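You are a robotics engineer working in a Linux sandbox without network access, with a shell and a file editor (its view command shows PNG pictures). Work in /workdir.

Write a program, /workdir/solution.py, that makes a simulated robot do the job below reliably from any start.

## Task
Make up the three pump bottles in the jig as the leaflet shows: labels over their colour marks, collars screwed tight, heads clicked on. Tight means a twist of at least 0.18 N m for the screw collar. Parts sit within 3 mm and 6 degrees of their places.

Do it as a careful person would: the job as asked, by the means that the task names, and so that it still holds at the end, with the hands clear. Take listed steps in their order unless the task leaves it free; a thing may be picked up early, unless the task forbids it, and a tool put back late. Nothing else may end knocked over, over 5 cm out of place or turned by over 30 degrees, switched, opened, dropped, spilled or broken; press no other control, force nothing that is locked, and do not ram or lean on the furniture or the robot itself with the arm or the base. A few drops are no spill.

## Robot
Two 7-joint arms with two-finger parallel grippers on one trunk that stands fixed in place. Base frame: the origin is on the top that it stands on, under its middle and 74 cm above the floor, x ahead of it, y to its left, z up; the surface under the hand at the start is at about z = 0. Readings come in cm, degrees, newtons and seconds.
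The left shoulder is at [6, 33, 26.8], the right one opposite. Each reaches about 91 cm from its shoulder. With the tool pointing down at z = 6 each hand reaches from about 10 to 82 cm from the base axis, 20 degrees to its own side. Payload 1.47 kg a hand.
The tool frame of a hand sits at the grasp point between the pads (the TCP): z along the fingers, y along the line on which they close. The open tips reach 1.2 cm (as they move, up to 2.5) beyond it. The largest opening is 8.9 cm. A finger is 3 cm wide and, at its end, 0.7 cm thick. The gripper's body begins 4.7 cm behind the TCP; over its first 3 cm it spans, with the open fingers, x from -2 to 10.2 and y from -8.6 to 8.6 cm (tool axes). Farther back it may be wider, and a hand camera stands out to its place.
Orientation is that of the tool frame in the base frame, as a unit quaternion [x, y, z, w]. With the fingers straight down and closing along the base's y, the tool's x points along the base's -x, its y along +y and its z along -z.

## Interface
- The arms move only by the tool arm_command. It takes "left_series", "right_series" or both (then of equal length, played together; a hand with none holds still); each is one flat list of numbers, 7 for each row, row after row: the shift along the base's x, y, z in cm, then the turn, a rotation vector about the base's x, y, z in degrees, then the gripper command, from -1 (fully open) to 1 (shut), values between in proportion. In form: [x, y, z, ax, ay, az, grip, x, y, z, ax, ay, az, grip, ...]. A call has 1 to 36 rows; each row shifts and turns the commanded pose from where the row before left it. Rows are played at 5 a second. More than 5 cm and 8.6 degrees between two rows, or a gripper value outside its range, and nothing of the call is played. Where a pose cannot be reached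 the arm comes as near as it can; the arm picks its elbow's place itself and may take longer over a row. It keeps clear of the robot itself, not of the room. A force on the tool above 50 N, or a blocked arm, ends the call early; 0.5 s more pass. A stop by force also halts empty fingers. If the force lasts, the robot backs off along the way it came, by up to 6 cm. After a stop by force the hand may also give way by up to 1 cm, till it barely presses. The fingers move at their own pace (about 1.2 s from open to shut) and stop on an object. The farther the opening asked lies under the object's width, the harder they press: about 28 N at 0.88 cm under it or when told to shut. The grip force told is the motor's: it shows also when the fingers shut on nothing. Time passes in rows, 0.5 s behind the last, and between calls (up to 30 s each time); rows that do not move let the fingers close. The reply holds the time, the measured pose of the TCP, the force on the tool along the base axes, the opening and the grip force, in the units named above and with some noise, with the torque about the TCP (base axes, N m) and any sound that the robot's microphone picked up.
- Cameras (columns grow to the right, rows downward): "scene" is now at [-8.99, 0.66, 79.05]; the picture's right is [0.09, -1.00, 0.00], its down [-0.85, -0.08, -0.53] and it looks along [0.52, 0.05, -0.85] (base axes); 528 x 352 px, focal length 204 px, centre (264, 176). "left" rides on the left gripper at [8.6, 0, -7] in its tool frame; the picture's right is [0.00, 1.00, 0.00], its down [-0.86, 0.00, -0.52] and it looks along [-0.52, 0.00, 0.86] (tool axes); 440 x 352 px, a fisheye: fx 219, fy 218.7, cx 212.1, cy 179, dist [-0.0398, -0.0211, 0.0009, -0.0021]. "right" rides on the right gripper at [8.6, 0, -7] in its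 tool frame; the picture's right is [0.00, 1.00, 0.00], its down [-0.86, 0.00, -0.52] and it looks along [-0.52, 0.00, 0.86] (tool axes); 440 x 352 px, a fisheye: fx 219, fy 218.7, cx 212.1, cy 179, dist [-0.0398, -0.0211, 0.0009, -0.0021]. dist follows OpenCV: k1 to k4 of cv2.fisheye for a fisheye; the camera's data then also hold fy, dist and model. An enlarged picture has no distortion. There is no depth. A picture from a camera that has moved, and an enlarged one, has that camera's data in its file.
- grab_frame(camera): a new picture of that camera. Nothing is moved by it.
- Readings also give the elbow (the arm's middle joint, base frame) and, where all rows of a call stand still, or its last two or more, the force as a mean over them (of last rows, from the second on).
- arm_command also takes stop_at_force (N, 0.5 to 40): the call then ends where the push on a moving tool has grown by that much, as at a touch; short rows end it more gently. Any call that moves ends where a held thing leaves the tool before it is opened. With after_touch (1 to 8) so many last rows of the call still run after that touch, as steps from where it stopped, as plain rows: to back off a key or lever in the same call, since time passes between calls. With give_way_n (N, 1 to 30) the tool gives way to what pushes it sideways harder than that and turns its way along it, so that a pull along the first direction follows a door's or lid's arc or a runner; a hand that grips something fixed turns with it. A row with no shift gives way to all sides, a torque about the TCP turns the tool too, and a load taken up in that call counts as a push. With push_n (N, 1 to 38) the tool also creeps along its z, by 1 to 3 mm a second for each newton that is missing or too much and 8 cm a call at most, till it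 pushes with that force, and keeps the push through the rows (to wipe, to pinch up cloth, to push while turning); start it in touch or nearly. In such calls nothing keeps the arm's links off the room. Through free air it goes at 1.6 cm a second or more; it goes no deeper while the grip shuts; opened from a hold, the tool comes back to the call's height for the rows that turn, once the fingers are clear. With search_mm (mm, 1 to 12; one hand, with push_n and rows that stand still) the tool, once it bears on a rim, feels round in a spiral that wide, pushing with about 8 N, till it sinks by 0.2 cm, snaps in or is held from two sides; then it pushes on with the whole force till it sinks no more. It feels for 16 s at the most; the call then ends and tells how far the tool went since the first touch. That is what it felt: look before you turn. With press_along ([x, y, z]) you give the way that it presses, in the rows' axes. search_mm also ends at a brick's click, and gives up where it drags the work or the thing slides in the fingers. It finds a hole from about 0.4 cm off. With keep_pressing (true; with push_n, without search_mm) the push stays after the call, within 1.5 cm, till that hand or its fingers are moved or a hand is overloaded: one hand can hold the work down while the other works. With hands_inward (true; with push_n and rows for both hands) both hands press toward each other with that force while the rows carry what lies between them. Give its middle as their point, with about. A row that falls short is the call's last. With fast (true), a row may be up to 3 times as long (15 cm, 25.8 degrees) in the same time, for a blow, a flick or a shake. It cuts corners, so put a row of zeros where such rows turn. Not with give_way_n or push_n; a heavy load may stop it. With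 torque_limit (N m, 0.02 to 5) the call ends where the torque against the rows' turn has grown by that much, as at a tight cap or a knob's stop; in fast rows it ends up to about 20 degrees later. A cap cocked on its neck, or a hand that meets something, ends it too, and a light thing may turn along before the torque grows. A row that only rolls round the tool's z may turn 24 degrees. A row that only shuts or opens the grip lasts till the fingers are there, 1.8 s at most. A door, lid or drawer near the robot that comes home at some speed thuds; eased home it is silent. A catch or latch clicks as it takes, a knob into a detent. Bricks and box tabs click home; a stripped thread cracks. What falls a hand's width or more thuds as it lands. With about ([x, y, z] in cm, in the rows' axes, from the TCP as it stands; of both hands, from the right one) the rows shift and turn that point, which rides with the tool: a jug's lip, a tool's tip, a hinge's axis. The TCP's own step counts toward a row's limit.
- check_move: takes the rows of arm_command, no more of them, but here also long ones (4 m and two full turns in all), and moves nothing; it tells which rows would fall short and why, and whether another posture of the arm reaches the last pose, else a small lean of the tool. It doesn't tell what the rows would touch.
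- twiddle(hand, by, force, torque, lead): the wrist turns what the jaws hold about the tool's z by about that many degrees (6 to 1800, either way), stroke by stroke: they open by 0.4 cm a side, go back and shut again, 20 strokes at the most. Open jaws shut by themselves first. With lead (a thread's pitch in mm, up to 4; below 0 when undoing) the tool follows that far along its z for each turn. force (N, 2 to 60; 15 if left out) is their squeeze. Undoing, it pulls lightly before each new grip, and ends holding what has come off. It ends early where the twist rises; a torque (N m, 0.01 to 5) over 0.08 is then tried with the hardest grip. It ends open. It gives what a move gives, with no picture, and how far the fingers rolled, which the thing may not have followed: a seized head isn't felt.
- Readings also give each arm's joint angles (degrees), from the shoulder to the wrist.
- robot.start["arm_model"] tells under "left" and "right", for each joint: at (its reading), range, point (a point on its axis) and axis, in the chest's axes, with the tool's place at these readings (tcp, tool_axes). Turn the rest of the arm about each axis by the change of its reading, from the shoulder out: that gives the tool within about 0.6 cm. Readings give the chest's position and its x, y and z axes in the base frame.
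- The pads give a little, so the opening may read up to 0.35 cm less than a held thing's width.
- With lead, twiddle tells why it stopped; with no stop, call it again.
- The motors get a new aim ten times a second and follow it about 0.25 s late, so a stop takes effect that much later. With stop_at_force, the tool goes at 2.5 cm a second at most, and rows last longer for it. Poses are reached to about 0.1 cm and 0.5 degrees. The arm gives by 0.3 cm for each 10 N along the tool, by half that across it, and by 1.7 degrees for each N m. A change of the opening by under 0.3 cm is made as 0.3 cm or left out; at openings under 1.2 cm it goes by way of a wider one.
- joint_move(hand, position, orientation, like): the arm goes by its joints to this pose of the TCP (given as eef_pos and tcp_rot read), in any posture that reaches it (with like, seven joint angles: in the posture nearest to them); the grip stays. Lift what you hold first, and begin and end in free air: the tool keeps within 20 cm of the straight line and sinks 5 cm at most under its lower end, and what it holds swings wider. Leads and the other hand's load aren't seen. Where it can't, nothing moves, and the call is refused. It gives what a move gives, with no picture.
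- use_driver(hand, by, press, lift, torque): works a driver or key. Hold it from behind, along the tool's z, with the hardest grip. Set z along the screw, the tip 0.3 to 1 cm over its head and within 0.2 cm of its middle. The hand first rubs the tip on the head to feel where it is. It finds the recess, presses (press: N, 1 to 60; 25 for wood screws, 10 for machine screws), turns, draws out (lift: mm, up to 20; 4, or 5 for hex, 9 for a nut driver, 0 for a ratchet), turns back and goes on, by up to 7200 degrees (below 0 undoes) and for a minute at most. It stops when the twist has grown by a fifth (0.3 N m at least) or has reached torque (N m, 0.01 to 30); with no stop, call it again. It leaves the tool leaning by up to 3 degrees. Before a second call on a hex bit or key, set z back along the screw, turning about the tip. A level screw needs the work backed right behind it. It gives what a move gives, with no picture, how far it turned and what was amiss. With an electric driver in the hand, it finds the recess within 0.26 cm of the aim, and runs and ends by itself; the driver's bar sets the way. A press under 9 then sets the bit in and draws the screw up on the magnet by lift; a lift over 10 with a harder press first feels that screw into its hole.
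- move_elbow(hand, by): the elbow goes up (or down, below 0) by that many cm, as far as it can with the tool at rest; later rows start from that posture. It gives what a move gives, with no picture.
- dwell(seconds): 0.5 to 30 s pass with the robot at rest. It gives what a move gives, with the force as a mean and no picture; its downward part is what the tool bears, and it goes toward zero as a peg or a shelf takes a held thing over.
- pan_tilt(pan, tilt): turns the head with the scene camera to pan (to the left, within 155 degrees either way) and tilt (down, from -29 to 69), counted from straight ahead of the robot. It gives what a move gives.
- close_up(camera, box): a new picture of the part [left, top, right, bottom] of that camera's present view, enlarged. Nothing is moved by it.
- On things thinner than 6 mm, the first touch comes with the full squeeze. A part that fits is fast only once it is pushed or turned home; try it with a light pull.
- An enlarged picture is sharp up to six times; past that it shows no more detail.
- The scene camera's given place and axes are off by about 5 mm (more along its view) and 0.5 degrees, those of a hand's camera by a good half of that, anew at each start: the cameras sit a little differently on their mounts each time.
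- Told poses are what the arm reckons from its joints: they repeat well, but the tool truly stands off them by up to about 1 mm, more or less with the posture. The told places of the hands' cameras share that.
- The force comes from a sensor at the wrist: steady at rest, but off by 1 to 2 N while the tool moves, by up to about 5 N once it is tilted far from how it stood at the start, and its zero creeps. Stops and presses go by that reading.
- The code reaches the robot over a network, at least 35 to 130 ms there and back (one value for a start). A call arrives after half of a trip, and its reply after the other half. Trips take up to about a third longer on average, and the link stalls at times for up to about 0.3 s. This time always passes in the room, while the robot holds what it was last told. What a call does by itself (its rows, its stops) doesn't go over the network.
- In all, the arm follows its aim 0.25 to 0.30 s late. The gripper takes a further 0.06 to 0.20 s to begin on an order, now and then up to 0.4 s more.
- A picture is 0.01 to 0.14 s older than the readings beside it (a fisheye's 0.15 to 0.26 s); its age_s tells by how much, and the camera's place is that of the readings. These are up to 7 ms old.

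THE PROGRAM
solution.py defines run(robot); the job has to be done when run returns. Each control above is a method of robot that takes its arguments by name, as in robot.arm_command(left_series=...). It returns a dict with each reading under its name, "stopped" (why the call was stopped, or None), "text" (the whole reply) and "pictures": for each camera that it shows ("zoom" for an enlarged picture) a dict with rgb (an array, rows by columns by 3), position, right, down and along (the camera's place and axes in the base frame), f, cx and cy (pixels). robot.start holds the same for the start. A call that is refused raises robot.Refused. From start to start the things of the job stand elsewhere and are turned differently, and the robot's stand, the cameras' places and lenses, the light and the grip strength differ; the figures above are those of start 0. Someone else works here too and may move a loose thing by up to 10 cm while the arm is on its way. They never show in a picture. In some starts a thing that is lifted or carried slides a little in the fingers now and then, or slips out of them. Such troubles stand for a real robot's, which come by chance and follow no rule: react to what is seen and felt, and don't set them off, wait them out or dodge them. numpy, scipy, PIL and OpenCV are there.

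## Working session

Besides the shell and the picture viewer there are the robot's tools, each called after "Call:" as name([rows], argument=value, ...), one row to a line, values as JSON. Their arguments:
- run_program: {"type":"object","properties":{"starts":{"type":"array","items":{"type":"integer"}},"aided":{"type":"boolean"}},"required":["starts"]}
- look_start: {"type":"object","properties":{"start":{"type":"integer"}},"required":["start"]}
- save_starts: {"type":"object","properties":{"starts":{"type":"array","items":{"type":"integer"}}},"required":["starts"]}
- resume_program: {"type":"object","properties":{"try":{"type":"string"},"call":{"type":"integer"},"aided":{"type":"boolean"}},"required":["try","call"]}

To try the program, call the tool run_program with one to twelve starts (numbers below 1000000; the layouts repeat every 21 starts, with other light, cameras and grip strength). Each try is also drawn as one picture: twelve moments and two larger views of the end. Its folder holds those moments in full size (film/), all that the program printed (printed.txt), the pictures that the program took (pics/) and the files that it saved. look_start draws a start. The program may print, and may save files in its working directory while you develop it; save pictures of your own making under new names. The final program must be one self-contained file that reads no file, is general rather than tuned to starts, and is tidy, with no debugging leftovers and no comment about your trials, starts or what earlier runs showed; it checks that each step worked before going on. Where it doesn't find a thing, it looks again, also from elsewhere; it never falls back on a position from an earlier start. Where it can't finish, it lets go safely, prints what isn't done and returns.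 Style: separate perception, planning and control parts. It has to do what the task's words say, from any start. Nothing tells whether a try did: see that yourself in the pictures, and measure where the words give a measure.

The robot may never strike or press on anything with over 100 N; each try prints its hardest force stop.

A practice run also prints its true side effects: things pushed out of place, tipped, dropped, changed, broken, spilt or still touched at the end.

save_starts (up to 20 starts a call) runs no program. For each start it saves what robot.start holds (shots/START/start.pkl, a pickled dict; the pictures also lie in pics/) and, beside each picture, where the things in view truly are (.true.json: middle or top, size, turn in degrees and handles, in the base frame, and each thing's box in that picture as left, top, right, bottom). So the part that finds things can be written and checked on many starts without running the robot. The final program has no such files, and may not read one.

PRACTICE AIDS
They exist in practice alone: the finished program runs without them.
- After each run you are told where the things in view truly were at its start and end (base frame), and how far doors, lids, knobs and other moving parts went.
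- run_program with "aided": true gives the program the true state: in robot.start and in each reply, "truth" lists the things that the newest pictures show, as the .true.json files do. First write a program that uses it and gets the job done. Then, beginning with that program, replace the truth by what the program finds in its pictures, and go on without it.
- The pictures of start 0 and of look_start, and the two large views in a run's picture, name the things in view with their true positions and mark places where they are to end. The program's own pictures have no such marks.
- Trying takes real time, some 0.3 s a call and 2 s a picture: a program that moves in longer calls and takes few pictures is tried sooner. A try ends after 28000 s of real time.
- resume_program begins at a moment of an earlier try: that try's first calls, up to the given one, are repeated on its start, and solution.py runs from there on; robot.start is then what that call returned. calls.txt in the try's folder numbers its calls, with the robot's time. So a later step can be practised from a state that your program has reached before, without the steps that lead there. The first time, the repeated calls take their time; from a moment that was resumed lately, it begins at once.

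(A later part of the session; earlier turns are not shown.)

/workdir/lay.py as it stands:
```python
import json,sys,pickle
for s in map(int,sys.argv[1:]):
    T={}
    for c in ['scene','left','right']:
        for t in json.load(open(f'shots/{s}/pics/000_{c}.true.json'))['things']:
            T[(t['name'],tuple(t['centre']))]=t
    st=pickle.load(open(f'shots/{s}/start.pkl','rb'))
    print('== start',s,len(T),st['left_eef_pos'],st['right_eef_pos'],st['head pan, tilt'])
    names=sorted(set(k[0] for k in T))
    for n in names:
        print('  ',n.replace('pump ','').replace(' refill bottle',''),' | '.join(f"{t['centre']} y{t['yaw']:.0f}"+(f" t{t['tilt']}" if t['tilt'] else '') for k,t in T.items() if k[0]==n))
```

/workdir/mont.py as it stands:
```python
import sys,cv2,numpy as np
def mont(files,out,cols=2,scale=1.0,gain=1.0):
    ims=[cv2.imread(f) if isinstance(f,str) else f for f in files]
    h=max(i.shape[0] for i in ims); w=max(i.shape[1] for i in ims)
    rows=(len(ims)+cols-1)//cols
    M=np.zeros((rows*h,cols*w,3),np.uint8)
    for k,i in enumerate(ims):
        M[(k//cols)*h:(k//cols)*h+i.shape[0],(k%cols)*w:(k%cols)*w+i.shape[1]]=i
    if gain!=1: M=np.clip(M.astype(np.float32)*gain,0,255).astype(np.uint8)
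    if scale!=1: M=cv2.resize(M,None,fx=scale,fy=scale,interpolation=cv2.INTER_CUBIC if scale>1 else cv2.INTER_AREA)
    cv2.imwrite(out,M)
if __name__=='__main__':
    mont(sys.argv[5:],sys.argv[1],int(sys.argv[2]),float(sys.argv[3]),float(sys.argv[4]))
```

View /workdir/v/a.png

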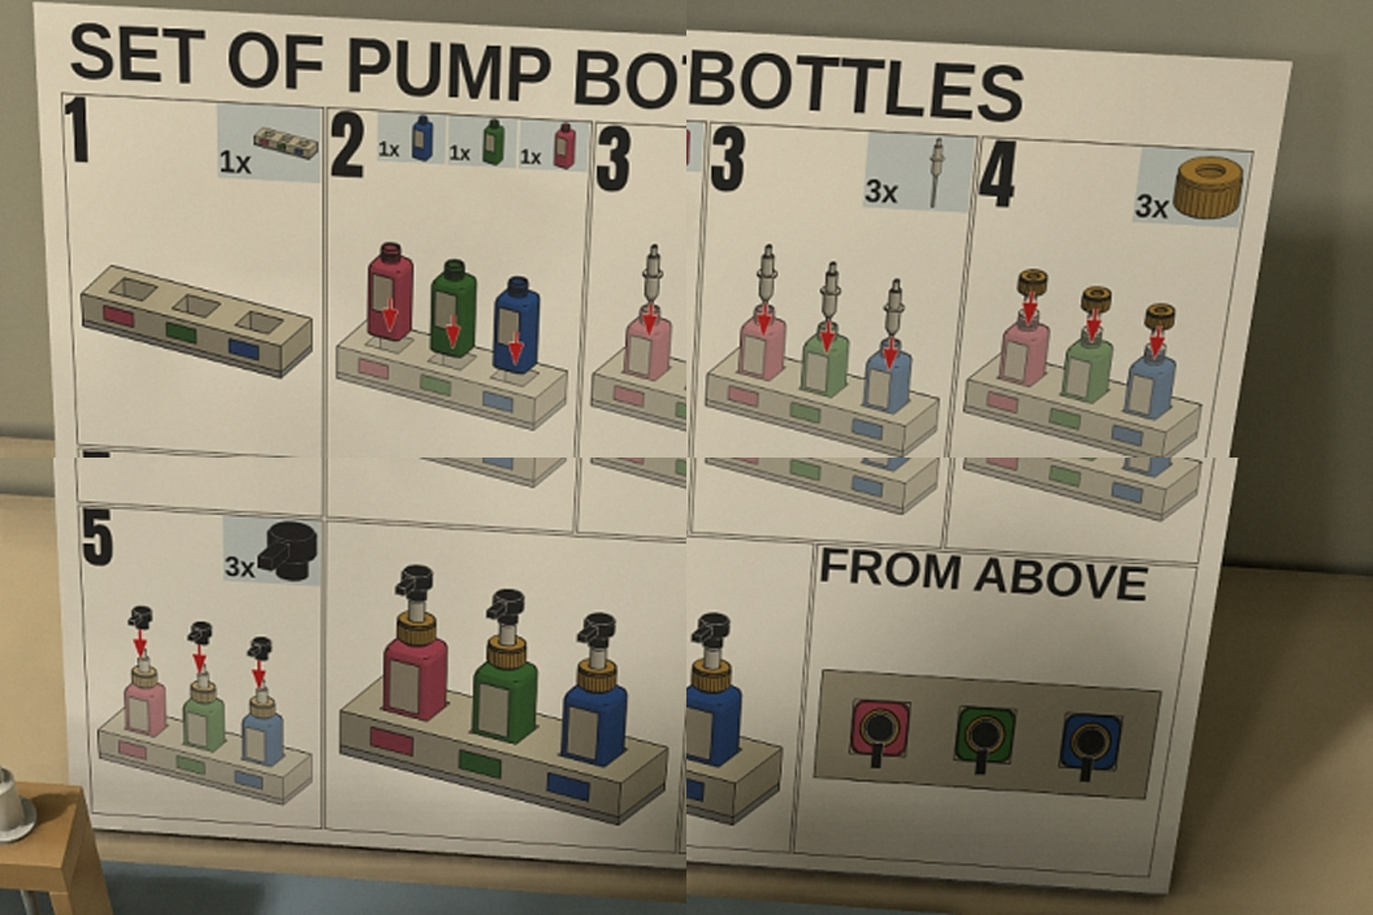

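View /workdir/v/b.png

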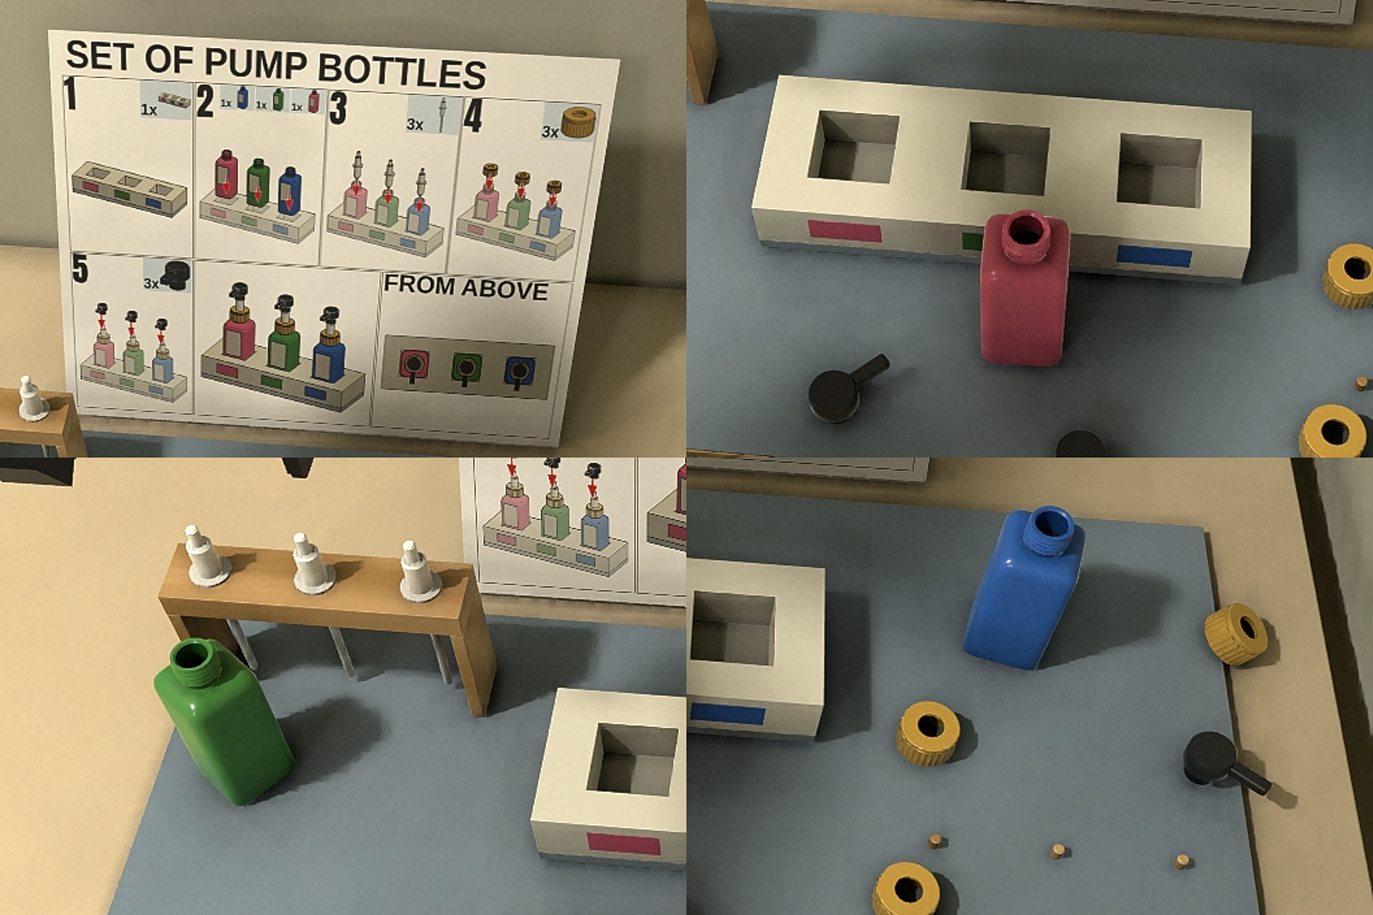

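Call:
save_starts(starts=[21,22,23,24,25,26,27,28,29,30,31,32,33,34,35,36,37,38,39,40])

```text
shots/21: start.pkl, pics/000_scene.true.json, pics/000_right.true.json, pics/000_left.true.json
shots/22: start.pkl, pics/000_scene.true.json, pics/000_right.true.json, pics/000_left.true.json
shots/23: start.pkl, pics/000_scene.true.json, pics/000_right.true.json, pics/000_left.true.json
shots/24: start.pkl, pics/000_scene.true.json, pics/000_right.true.json, pics/000_left.true.json
shots/25: start.pkl, pics/000_scene.true.json, pics/000_right.true.json, pics/000_left.true.json
shots/26: start.pkl, pics/000_scene.true.json, pics/000_right.true.json, pics/000_left.true.json
shots/27: start.pkl, pics/000_scene.true.json, pics/000_right.true.json, pics/000_left.true.json
shots/28: start.pkl, pics/000_scene.true.json, pics/000_right.true.json, pics/000_left.true.json
shots/29: start.pkl, pics/000_scene.true.json, pics/000_right.true.json, pics/000_left.true.json
shots/30: start.pkl, pics/000_scene.true.json, pics/000_right.true.json, pics/000_left.true.json
shots/31: start.pkl, pics/000_scene.true.json, pics/000_right.true.json, pics/000_left.true.json
shots/32: start.pkl, pics/000_scene.true.json, pics/000_right.true.json, pics/000_left.true.json
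shots/33: start.pkl, pics/000_scene.true.json, pics/000_right.true.json, pics/000_left.true.json
shots/34: start.pkl, pics/000_scene.true.json, pics/000_right.true.json, pics/000_left.true.json
shots/35: start.pkl, pics/000_scene.true.json, pics/000_right.true.json, pics/000_left.true.json
shots/36: start.pkl, pics/000_scene.true.json, pics/000_right.true.json, pics/000_left.true.json
shots/37: start.pkl, pics/000_scene.true.json, pics/000_right.true.json, pics/000_left.true.json
shots/38: start.pkl, pics/000_scene.true.json, pics/000_right.true.json, pics/000_left.true.json
shots/39: start.pkl, pics/000_scene.true.json, pics/000_right.true.json, pics/000_left.true.json
shots/40: start.pkl, pics/000_scene.true.json, pics/000_right.true.json, pics/000_left.true.json
```

```bash
cd /workdir; python3 mont.py v/a.png 3 1 1.3 $(for i in 0 1 2 3 4 5 6 7 8 9 10 11; do echo shots/$i/pics/000_scene.png; done);  python3 mont.py v/b.png 3 1 1.3 $(for i in 12 13 14 15 16 17 18 19 21 22 23 24; do echo shots/$i/pics/000_scene.png; done); python3 lay.py 21 22 23
```

```text
== start 21 15 [37.84, 26.62, 31.09] [37.78, -10.39, 31.21] [7.1, 58.4]
   blue [42.9, -20.0, 6.3] y77
   bottle jig [39.0, 4.5, 3.1] y-90
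   green [39.2, 36.2, 6.3] y52
   pink [30.7, 2.8, 6.3] y91
   bottle leaflet [63.6, 5.2, 13.3] y-90
   head [25.7, 11.5, 2.2] y42 | [22.2, -1.6, 2.2] y-37 | [34.2, -31.1, 2.2] y-35
   insert [46.0, 37.5, 7.7] y-90 | [46.0, 31.5, 7.7] y-90 | [46.0, 25.5, 7.7] y-90
   kit board [37.0, 4.5, 5.2] y-90
   screw collar [35.3, -15.2, 1.8] y165 | [25.4, -13.8, 1.8] y-81 | [43.7, -33.1, 1.6] y171 t31
== start 22 15 [38.99, -3.57, 31.26] [42.1, -45.49, 36.75] [-13.7, 58.8]
   blue [42.6, -35.5, 6.3] y158
   bottle jig [39.0, -15.5, 3.1] y-90
   green [24.8, -2.3, 6.3] y141
   pink [26.8, 7.2, 6.3] y-46
   bottle leaflet [64.6, -12.7, 13.3] y-90
   head [20.7, -54.0, 1.3] y-154 | [32.8, -39.0, 2.2] y117 | [49.5, -29.9, 2.2] y70
   insert [46.0, 17.5, 7.7] y-90 | [46.0, 11.5, 7.7] y-90 | [46.0, 5.5, 7.7] y-90
   kit board [37.0, -15.5, 5.2] y-90
   screw collar [21.5, -37.3, 1.6] y151 t35 | [46.2, -49.2, 1.8] y-42 | [36.1, -53.6, 1.4] y162 t21
== start 23 15 [37.38, 11.71, 37.12] [38.4, -25.87, 29.55] [-7.2, 57.2]
   blue [49.3, -46.7, 6.3] y162
   bottle jig [39.0, -15.5, 3.1] y-90
   green [37.9, 6.9, 6.3] y75
   pink [26.7, 29.5, 2.8] y3 t90
   bottle leaflet [64.0, -15.5, 13.3] y-90
   head [25.4, -16.2, 2.2] y129 | [48.4, -25.9, 2.2] y-49 | [25.8, -50.7, 2.2] y43
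   insert [46.0, 17.5, 7.7] y-90 | [46.0, 11.5, 7.7] y-90 | [46.0, 5.5, 7.7] y-90
   kit board [37.0, -15.5, 5.2] y-90
   screw collar [49.5, -15.7, 1.8] y-145 | [38.0, -38.1, 1.8] y165 | [24.7, -40.6, 1.8] y-175
```

View /workdir/v/a.png

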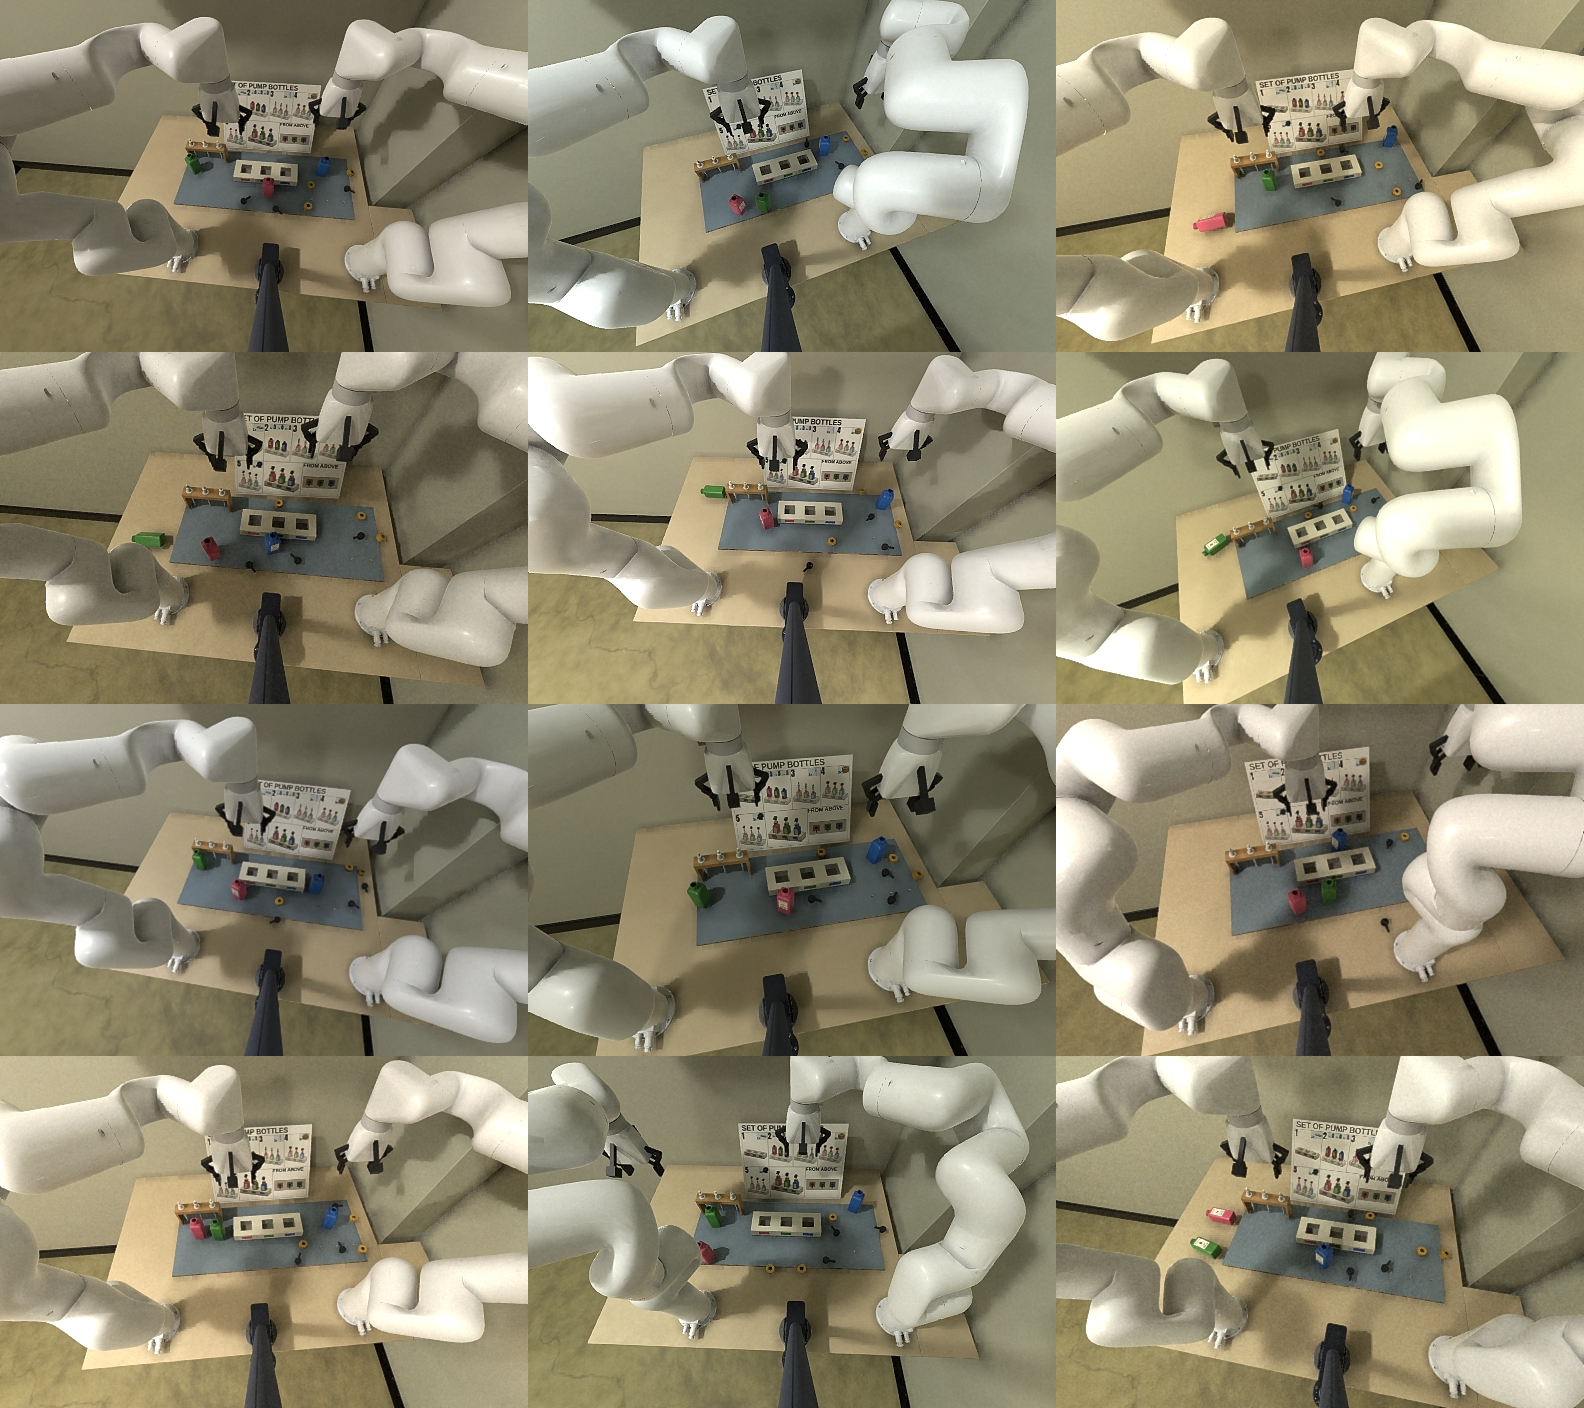

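View /workdir/v/b.png

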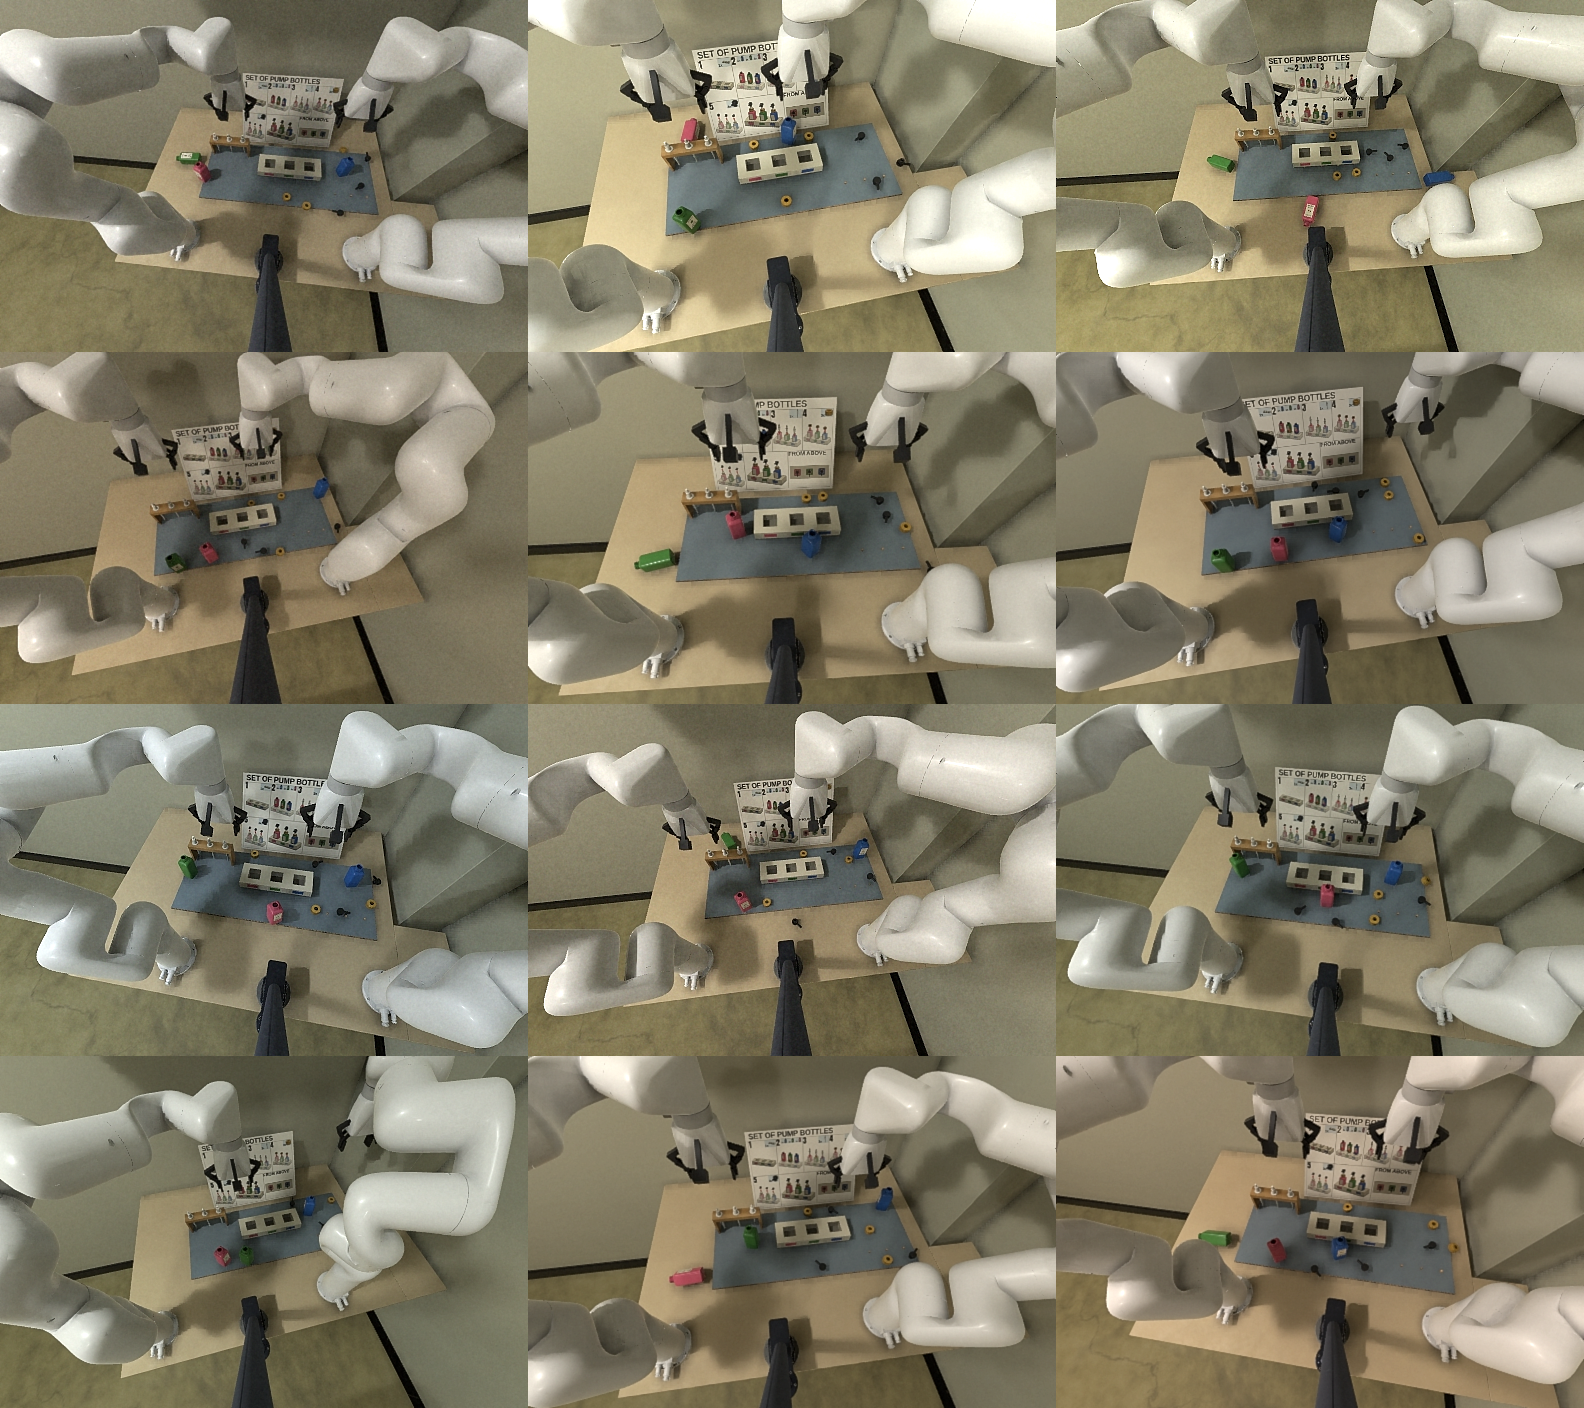

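```bash
cd /workdir; cat > kin0.py <<'E'
import numpy as np, pickle
from scipy.spatial.transform import Rotation as Rot
class Chain:
    def __init__(s,m,chest):
        s.q0=np.radians(m['at']); s.p=np.array(m['point'])+chest; s.a=np.array(m['axis']); s.a/=np.linalg.norm(s.a,axis=1)[:,None]
        s.tcp=np.array(m['tcp'])+chest; s.R0=np.array(m['tool_axes']).T; s.lim=np.radians(m['range'])
    def fk(s,q):
        R=np.eye(3); t=np.zeros(3); P=[];A=[]
        for i in range(7):
            P.append(R@s.p[i]+t); A.append(R@s.a[i])
            Ri=Rot.from_rotvec(s.a[i]*(q[i]-s.q0[i])).as_matrix()
            t=t+R@(s.p[i]-Ri@s.p[i]); R=R@Ri
        return R@s.tcp+t,R@s.R0,np.array(P),np.array(A)
    def jac(s,q):
        p,R,P,A=s.fk(q)
        return p,R,np.vstack([np.cross(A,p-P).T,A.T])
    def track(s,q,p1,R1,n=30,W=None):
        p0,R0,_,_=s.fk(q); q=q.copy(); W=np.eye(7) if W is None else np.diag(W)
        rv=Rot.from_matrix(R1@R0.T).as_rotvec()
        for k in list(range(1,n+1))+[n]*3:
            pt=p0+(p1-p0)*k/n; Rt=Rot.from_rotvec(rv*k/n).as_matrix()@R0
            p,R,J=s.jac(q); e=np.r_[pt-p,Rot.from_matrix(Rt@R.T).as_rotvec()]
            q+=W@J.T@np.linalg.solve(J@W@J.T+1e-6*np.eye(6),e)
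        return q
if __name__=='__main__':
    st=pickle.load(open('shots/0/start.pkl','rb'))
    np.set_printoptions(precision=1,suppress=True,linewidth=150)
    for h,q1 in [('left',[46.4, -41.4, -26.2, 131.7, -16.8, 86.5, -152.8]),('right',[66.9, -32.4, -45.9, 124.1, -23.3, 80.6, -151.3])]:
        c=Chain(st['arm_model'][h],np.array([0,0,26.81]))
        p,R,P,A=c.fk(np.radians(q1)); print(p)
        print(np.degrees(c.track(c.q0,p,R)),q1)
        p,R,P,A=c.fk(np.zeros(7)); print(p,R,P,A,sep='\n')
    for s in range(41):
        if s==20: continue
        st=pickle.load(open(f'shots/{s}/start.pkl','rb'))
        if s<14: print(s,st['left_joint angles'],st['right_joint angles'],st['pictures']['scene']['position'],st['pictures']['scene']['f'],st['pictures']['left']['f'],st['pictures']['right']['f'])
E
python3 kin0.py
```

```text
[35.4 28.7 32.7]
[  46.7  -41.5  -26.4  131.7  -17.    86.6 -152.6] [46.4, -41.4, -26.2, 131.7, -16.8, 86.5, -152.8]
[ -4.1  33.  115.1]
[[-1.  0. -0.]
 [-0. -1.  0.]
 [-0.  0.  1.]]
[[  6.   33.   26.8]
 [  6.   33.   26.8]
 [  6.   33.   56.1]
 [ 11.2  33.   56.1]
 [  3.5  33.   90.4]
 [  3.5  33.   90.4]
 [ -4.1  33.  100.1]]
[[ 0.  0. -1.]
 [-0.  1.  0.]
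 [ 0. -0. -1.]
 [-0.  1.  0.]
 [ 0.  0. -1.]
 [-0.  1. -0.]
 [ 0. -0. -1.]]
[ 43.  -27.7  30.2]
[  73.1  -36.1  -49.5  123.7  -27.2   82.7 -147.6] [66.9, -32.4, -45.9, 124.1, -23.3, 80.6, -151.3]
[ -4.1 -33.  115. ]
[[-1. -0.  0.]
 [ 0. -1. -0.]
 [ 0. -0.  1.]]
[[  6.  -33.   26.8]
 [  6.  -33.   26.8]
 [  6.  -33.   56.1]
 [ 11.3 -33.   56.1]
 [  3.5 -33.   90.4]
 [  3.5 -33.   90.4]
 [ -4.1 -33.  100.1]]
[[ 0.  0.  1.]
 [ 0.  1.  0.]
 [-0.  0.  1.]
 [ 0.  1.  0.]
 [ 0.  0.  1.]
 [ 0.  1. -0.]
 [ 0. -0.  1.]]
0 [53.3, -29.8, -18.6, 126.9, -9.3, 81.7, -141.6] [82.7, -23.4, -49.4, 118.5, -18.0, 77.8, -140.3] [-9.   0.7 79. ] 204.5 219.0 219.0
1 [37.3, 2.4, 10.7, 99.3, -0.5, 78.3, -131.9] [-50.5, -35.9, 19.9, 127.3, 11.4, 86.9, 145.1] [-9.4 -2.3 79. ] 206.0 219.0 219.0
2 [36.8, -13.8, 0.8, 117.1, 0.1, 76.7, -142.5] [73.7, -42.8, -44.7, 131.6, -28.8, 82.7, -138.3] [-9.1 -1.5 79.1] 224.1 219.0 219.0
3 [61.4, -25.8, -23.8, 125.2, -10.2, 78.8, -138.3] [59.4, -20.9, -20.3, 113.9, -7.1, 85.7, -139.2] [-9.4  0.6 78.7] 238.0 219.0 219.0
4 [33.7, -11.3, 5.0, 115.0, 0.9, 76.3, -141.7] [77.0, -27.2, -67.1, 118.8, -26.0, 74.1, -160.0] [-9.3  0.3 78.7] 205.8 219.0 219.0
5 [31.3, 11.1, 11.0, 86.1, -2.1, 83.0, -137.6] [-47.6, -32.2, 24.8, 125.5, 13.1, 84.4, 152.4] [-9.4 -2.7 79.1] 200.5 219.0 219.0
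6 [61.2, -23.7, -23.0, 122.9, -9.2, 79.2, -138.3] [67.0, -35.0, -40.7, 131.1, -22.5, 77.9, -143.2] [-9.1  1.  79. ] 211.0 219.0 219.0
7 [27.8, 4.6, 9.5, 96.8, -0.8, 78.6, -142.5] [64.0, -54.0, -33.4, 126.1, -27.1, 101.5, -143.0] [-9.  -1.2 79.2] 269.6 219.0 219.0
8 [34.3, 19.2, 14.4, 87.0, -4.9, 74.3, -130.8] [-71.5, -21.3, 41.2, 111.8, 13.9, 84.7, 146.3] [-9.2 -1.4 78.9] 258.3 219.0 219.0
9 [32.5, -8.2, 8.0, 112.0, 1.2, 76.1, -139.8] [63.7, -38.3, -49.5, 126.4, -28.4, 81.9, -154.4] [-9.1 -0.5 79. ] 223.5 219.0 219.0
10 [-61.8, -20.6, 33.2, 125.3, 11.6, 72.5, 146.1] [16.7, 18.7, 22.3, 85.9, -7.2, 76.7, -140.5] [-9.1  0.2 78.9] 223.9 219.0 219.0
11 [64.2, -40.8, -37.5, 129.1, -23.2, 85.7, -144.2] [38.1, -11.7, 0.8, 111.4, 0.1, 80.2, -141.2] [-9.   1.3 79.2] 250.9 219.0 219.0
12 [39.4, -15.0, -14.5, 123.5, -3.9, 70.9, -153.3] [76.5, -38.2, -44.7, 125.7, -26.0, 84.2, -138.5] [-9.2  0.8 78.8] 202.4 219.0 219.0
13 [61.4, -27.6, -23.1, 119.5, -10.6, 86.2, -138.7] [60.6, -20.9, -21.4, 116.1, -7.5, 83.4, -138.6] [-9.2 -1.2 78.9] 273.0 219.0 219.0
```

```bash
cd /workdir; cat > solution.py <<'E'
import numpy as np
def run(robot):
    for pan,tilt in [(-40,45),(-40,10),(-90,40),(-90,0),(0,10),(60,30),(-140,30),(130,30),(0,69)]:
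        r=robot.pan_tilt(pan=pan,tilt=tilt)
        print(r['head pan, tilt'],r['time'],r['pictures'].keys())
        if not r['pictures']: r=robot.grab_frame(camera='scene')
    print(r['text'])
    r=robot.check_move(right_series=[0,60,-20,0,0,0,-1, -30,0,0,0,0,0,-1]); print(r['text'])
E
```

```text
(no output)
```

Call:
run_program(starts=[0])

```text
start 0: the program ran to its end; ended at 21 s after 19 calls; force stops 0; side effects: none; picture: runs/005_start0/film.png
truly, at the start (base frame, cm): pink refill bottle middle [30.7, 2.8, 6.3], turned 91.0 degrees; pump insert middle [46.0, 37.5, 7.7], turned -90.0 degrees; green refill bottle middle [39.2, 36.2, 6.3], turned 52.0 degrees; pump insert middle [46.0, 31.5, 7.7], turned -90.0 degrees; blue refill bottle middle [42.9, -20.0, 6.3], turned 77.0 degrees; pump insert middle [46.0, 25.5, 7.7], turned -90.0 degrees; screw collar middle [35.3, -15.2, 1.8], turned 165.0 degrees; pump head middle [25.7, 11.5, 2.2], turned 42.0 degrees; screw collar middle [25.4, -13.8, 1.8], turned -81.0 degrees; pump head middle [22.2, -1.6, 2.2], turned -37.0 degrees; screw collar middle [43.7, -33.1, 1.6], turned 171.0 degrees; pump head middle [34.2, -31.1, 2.2], turned -35.0 degrees; bottle jig middle [39.0, 4.5, 3.1], turned -90.0 degrees; pump kit board middle [37.0, 4.5, 5.2], turned -90.0 degrees; pump bottle leaflet middle [63.6, 5.2, 13.3], turned -90.0 degrees
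truly, at the end (base frame, cm): pink refill bottle middle [30.7, 2.8, 6.3], turned 91.0 degrees; pump insert middle [46.0, 37.5, 7.7], turned -90.0 degrees; green refill bottle middle [39.2, 36.2, 6.3], turned 52.0 degrees; pump insert middle [46.0, 31.5, 7.7], turned -90.0 degrees; blue refill bottle middle [42.9, -20.0, 6.3], turned 77.0 degrees; pump insert middle [46.0, 25.5, 7.7], turned -90.0 degrees; screw collar middle [35.3, -15.2, 1.8], turned 165.0 degrees; pump head middle [25.7, 11.5, 2.2], turned 42.0 degrees; screw collar middle [25.4, -13.8, 1.8], turned -81.0 degrees; pump head middle [22.2, -1.6, 2.2], turned -37.0 degrees; screw collar middle [43.7, -33.1, 1.6], turned 171.0 degrees; pump head middle [34.2, -31.1, 2.2], turned -35.0 degrees; bottle jig middle [39.0, 4.5, 3.1], turned -90.0 degrees; pump kit board middle [37.0, 4.5, 5.2], turned -90.0 degrees; pump bottle leaflet middle [63.6, 5.2, 13.3], turned -90.0 degrees
[-40.0, 45.0] 1.6 dict_keys([])
[-40.0, 10.1] 3.1 dict_keys([])
[-90.0, 40.0] 4.8 dict_keys([])
[-90.0, 0.0] 6.4 dict_keys([])
[0.0, 10.0] 8.5 dict_keys([])
[60.0, 29.9] 10.3 dict_keys([])
[-140.0, 30.0] 13.8 dict_keys([])
[129.9, 30.0] 18.0 dict_keys([])
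[0.0, 68.8] 20.7 dict_keys([])
taken
right hand would fall short: row 1, 2 (row 1: the arm would meet the other arm; short by 35.0 cm and 0.0 degrees; no clear posture reaches the last pose from here)
```

```bash
cd /workdir; p=runs/005_start0/pics; ls $p | head -40 | tr '\n' ' '; python3 mont.py v/a.png 3 1 1.5 $(ls $p/*scene.png | tail -9)
```

```text
000_left.json 000_left.png 000_right.json 000_right.png 000_scene.json 000_scene.png 002_scene.json 002_scene.png 004_scene.json 004_scene.png 006_scene.json 006_scene.png 008_scene.json 008_scene.png 010_scene.json 010_scene.png 012_scene.json 012_scene.png 014_scene.json 014_scene.png 016_scene.json 016_scene.png 018_scene.json 018_scene.png 
```

View /workdir/v/a.png

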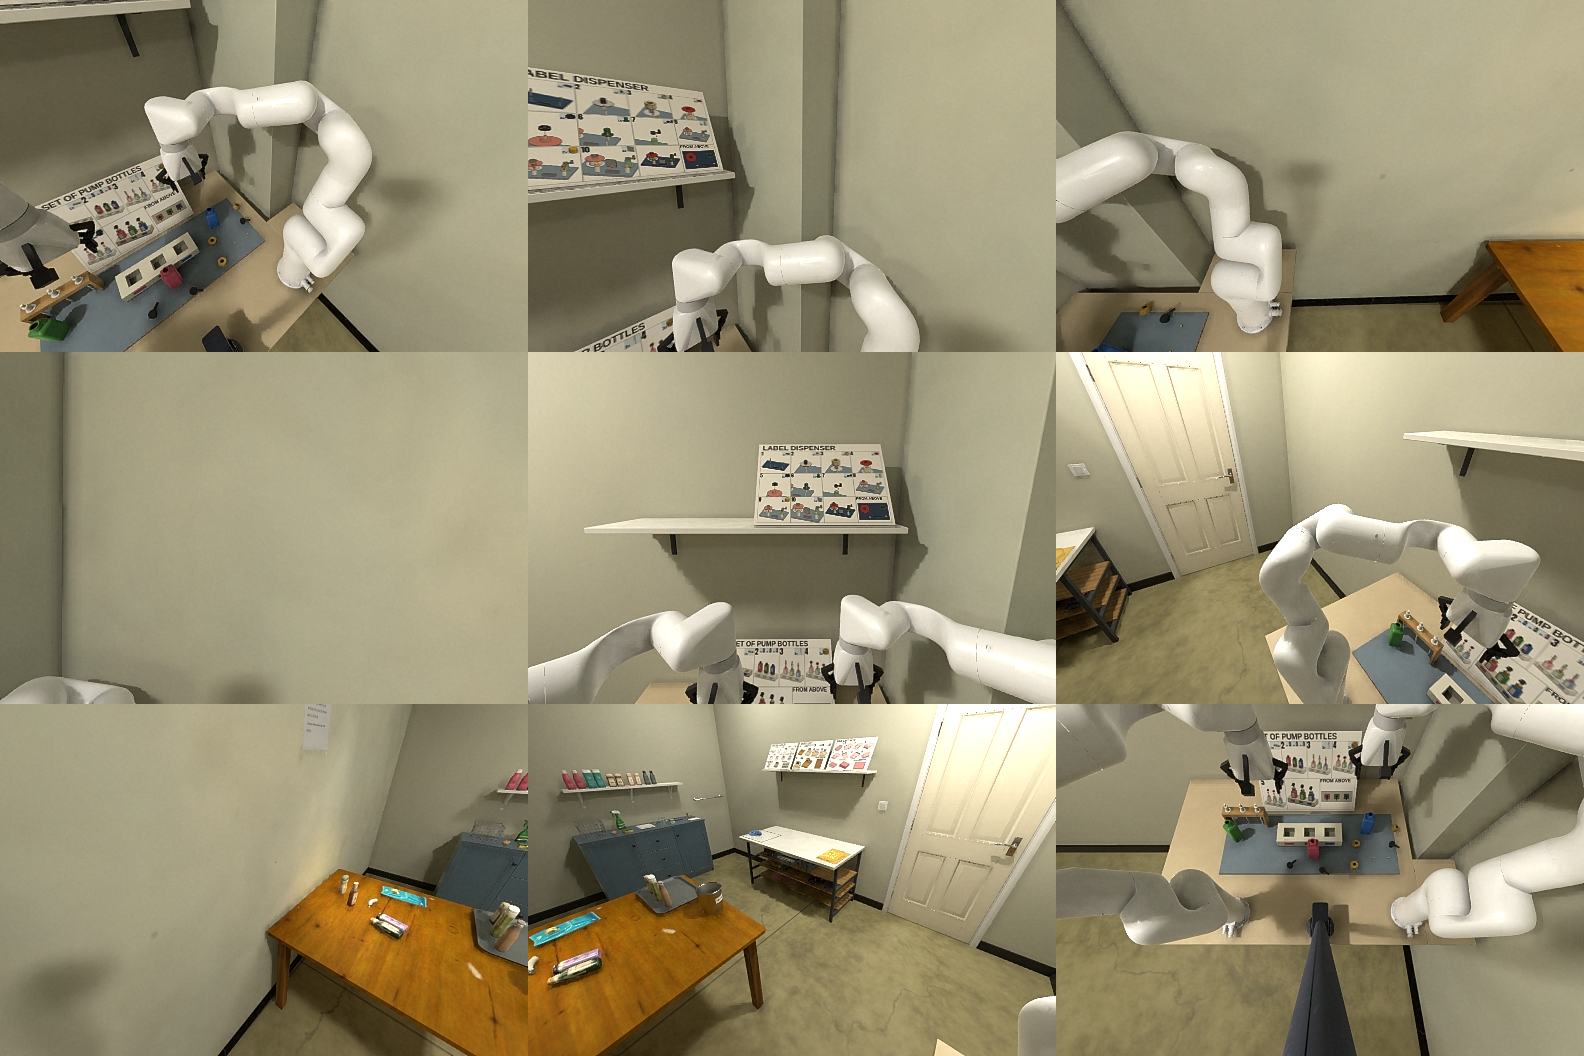

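```bash
cd /workdir; cat > cam0.py <<'E'
import numpy as np, json, cv2
class Cam:
    def __init__(s,d,img=None):
        s.p=np.array(d['position'],float); s.R=np.array([d['right'],d['down'],d['along']],float).T
        s.f=d['f']; s.fy=d.get('fy',s.f); s.cx=d['cx']; s.cy=d['cy']; s.k=np.array(d['dist']) if d.get('model')=='fisheye' else None; s.img=img
    def proj(s,X):
        c=(np.asarray(X,float)-s.p)@s.R
        if s.k is None: 
            z=np.maximum(c[...,2],1e-3); return np.stack([s.f*c[...,0]/z+s.cx,s.fy*c[...,1]/z+s.cy],-1)
        r=np.hypot(c[...,0],c[...,1])+1e-9; t=np.arctan2(r,c[...,2]); td=t*(1+s.k[0]*t**2+s.k[1]*t**4+s.k[2]*t**6+s.k[3]*t**8)
        return np.stack([s.f*td*c[...,0]/r+s.cx,s.fy*td*c[...,1]/r+s.cy],-1)
    def ray(s,uv):
        uv=np.asarray(uv,float); x=(uv[...,0]-s.cx)/s.f; y=(uv[...,1]-s.cy)/s.fy
        if s.k is None: d=np.stack([x,y,np.ones_like(x)],-1)
        else:
            td=np.hypot(x,y)+1e-9; t=td.copy()
            for _ in range(10): t=td/(1+s.k[0]*t**2+s.k[1]*t**4+s.k[2]*t**6+s.k[3]*t**8)
            d=np.stack([np.sin(t)*x/td,np.sin(t)*y/td,np.cos(t)],-1)
        d=d@s.R.T; return d/np.linalg.norm(d,axis=-1,keepdims=True)
    def onz(s,uv,z):
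        d=s.ray(uv); return s.p+d*((z-s.p[2])/d[...,2])[...,None]
def load(path):
    path=path.rsplit('.',1)[0] if path.endswith(('.png','.json')) else path
    return Cam(json.load(open(path+'.json')),cv2.imread(path+'.png'))
def ortho(c,z,x0,x1,y0,y1,res,grid=10):
    xs=np.arange(x1,x0,-res); ys=np.arange(y1,y0,-res); X,Y=np.meshgrid(xs,ys,indexing='ij')
    uv=c.proj(np.stack([X,Y,np.full_like(X,z)],-1)).astype(np.float32)
    o=cv2.remap(c.img,uv[...,0],uv[...,1],cv2.INTER_LINEAR)
    if grid:
        for x in np.arange(np.ceil(x0/grid)*grid,x1,grid):
            r=int(round((x1-x)/res)); o[r,::3]=(0,0,255); cv2.putText(o,f'{x:g}',(0,r),0,0.35,(0,255,255))
        for y in np.arange(np.ceil(y0/grid)*grid,y1,grid):
            r=min(int(round((y1-y)/res)),o.shape[1]-1); o[::3,r]=(0,0,255); cv2.putText(o,f'{y:g}',(r,10),0,0.35,(0,255,255))
    return o
E
python3 -c "
from cam0 import *; from mont import mont
p='runs/005_start0/pics/'
mont([ortho(load(p+'018_scene'),0,-20,90,-80,70,0.22),ortho(load(p+'006_scene'),0,-20,90,-80,70,0.22),ortho(load(p+'018_scene'),-74,-40,130,-100,130,0.34),ortho(load('shots/7/pics/000_scene'),0,-20,90,-100,50,0.22)],'v/a.png',2,1,1.5)"
```

```text
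Traceback (most recent call last):
  File "<string>", line 4, in <module>
    mont([ortho(load(p+'018_scene'),0,-20,90,-80,70,0.22),ortho(load(p+'006_scene'),0,-20,90,-80,70,0.22),ortho(load(p+'018_scene'),-74,-40,130,-100,130,0.34),ortho(load('shots/7/pics/000_scene'),0,-20,90,-100,50,0.22)],'v/a.png',2,1,1.5)
          ~~~~~^^^^^^^^^^^^^^^^^^^^^^^^^^^^^^^^^^^^^^^^^^
  File "/workdir/cam0.py", line 31, in ortho
    r=int(round((x1-x)/res)); o[r,::3]=(0,0,255); cv2.putText(o,f'{x:g}',(0,r),0,0.35,(0,255,255))
                              ~^^^^^^^
IndexError: index 500 is out of bounds for axis 0 with size 500
```

View /workdir/v/a.png

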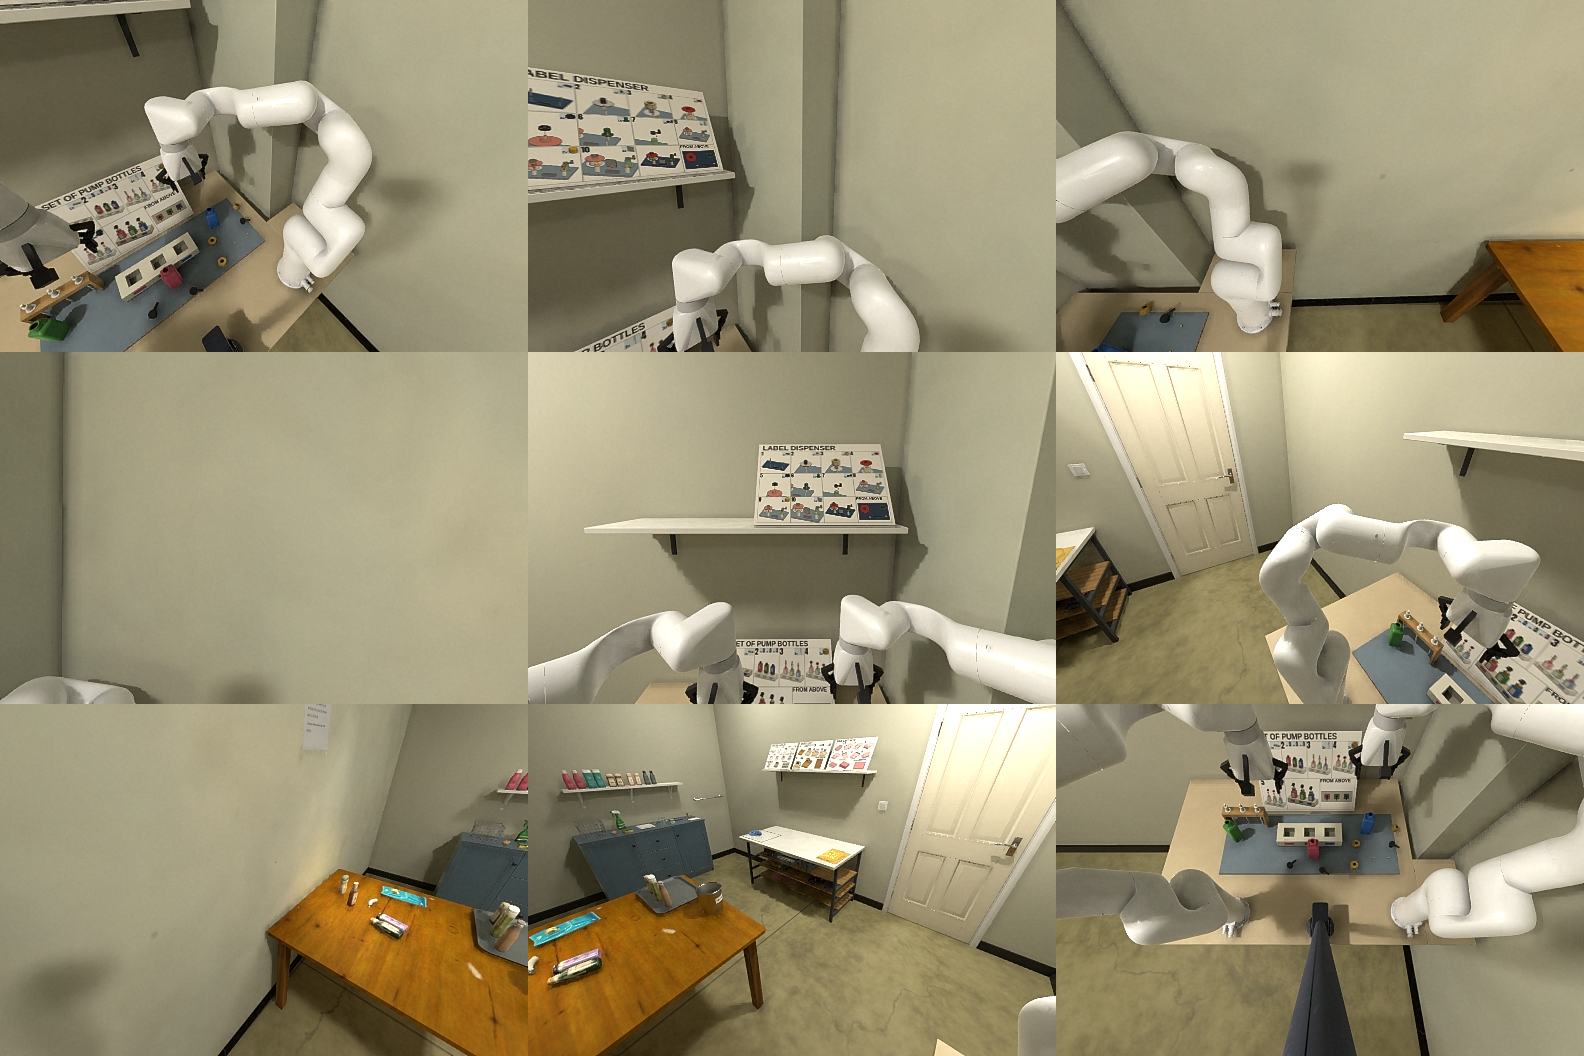

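```bash
cd /workdir; sed -i 's|r=int(round((x1-x)/res));|r=min(int(round((x1-x)/res)),o.shape[0]-1);|' cam0.py
python3 -c "
from cam0 import *; from mont import mont
p='runs/005_start0/pics/'
mont([ortho(load(p+'018_scene'),0,-20,90,-80,70,0.22),ortho(load(p+'006_scene'),0,-20,90,-80,70,0.22),ortho(load(p+'018_scene'),-74,-40,130,-100,130,0.34),ortho(load('shots/7/pics/000_scene'),0,-20,90,-100,50,0.22)],'v/c.png',2,1,1.5)"
```

```text
(no output)
```

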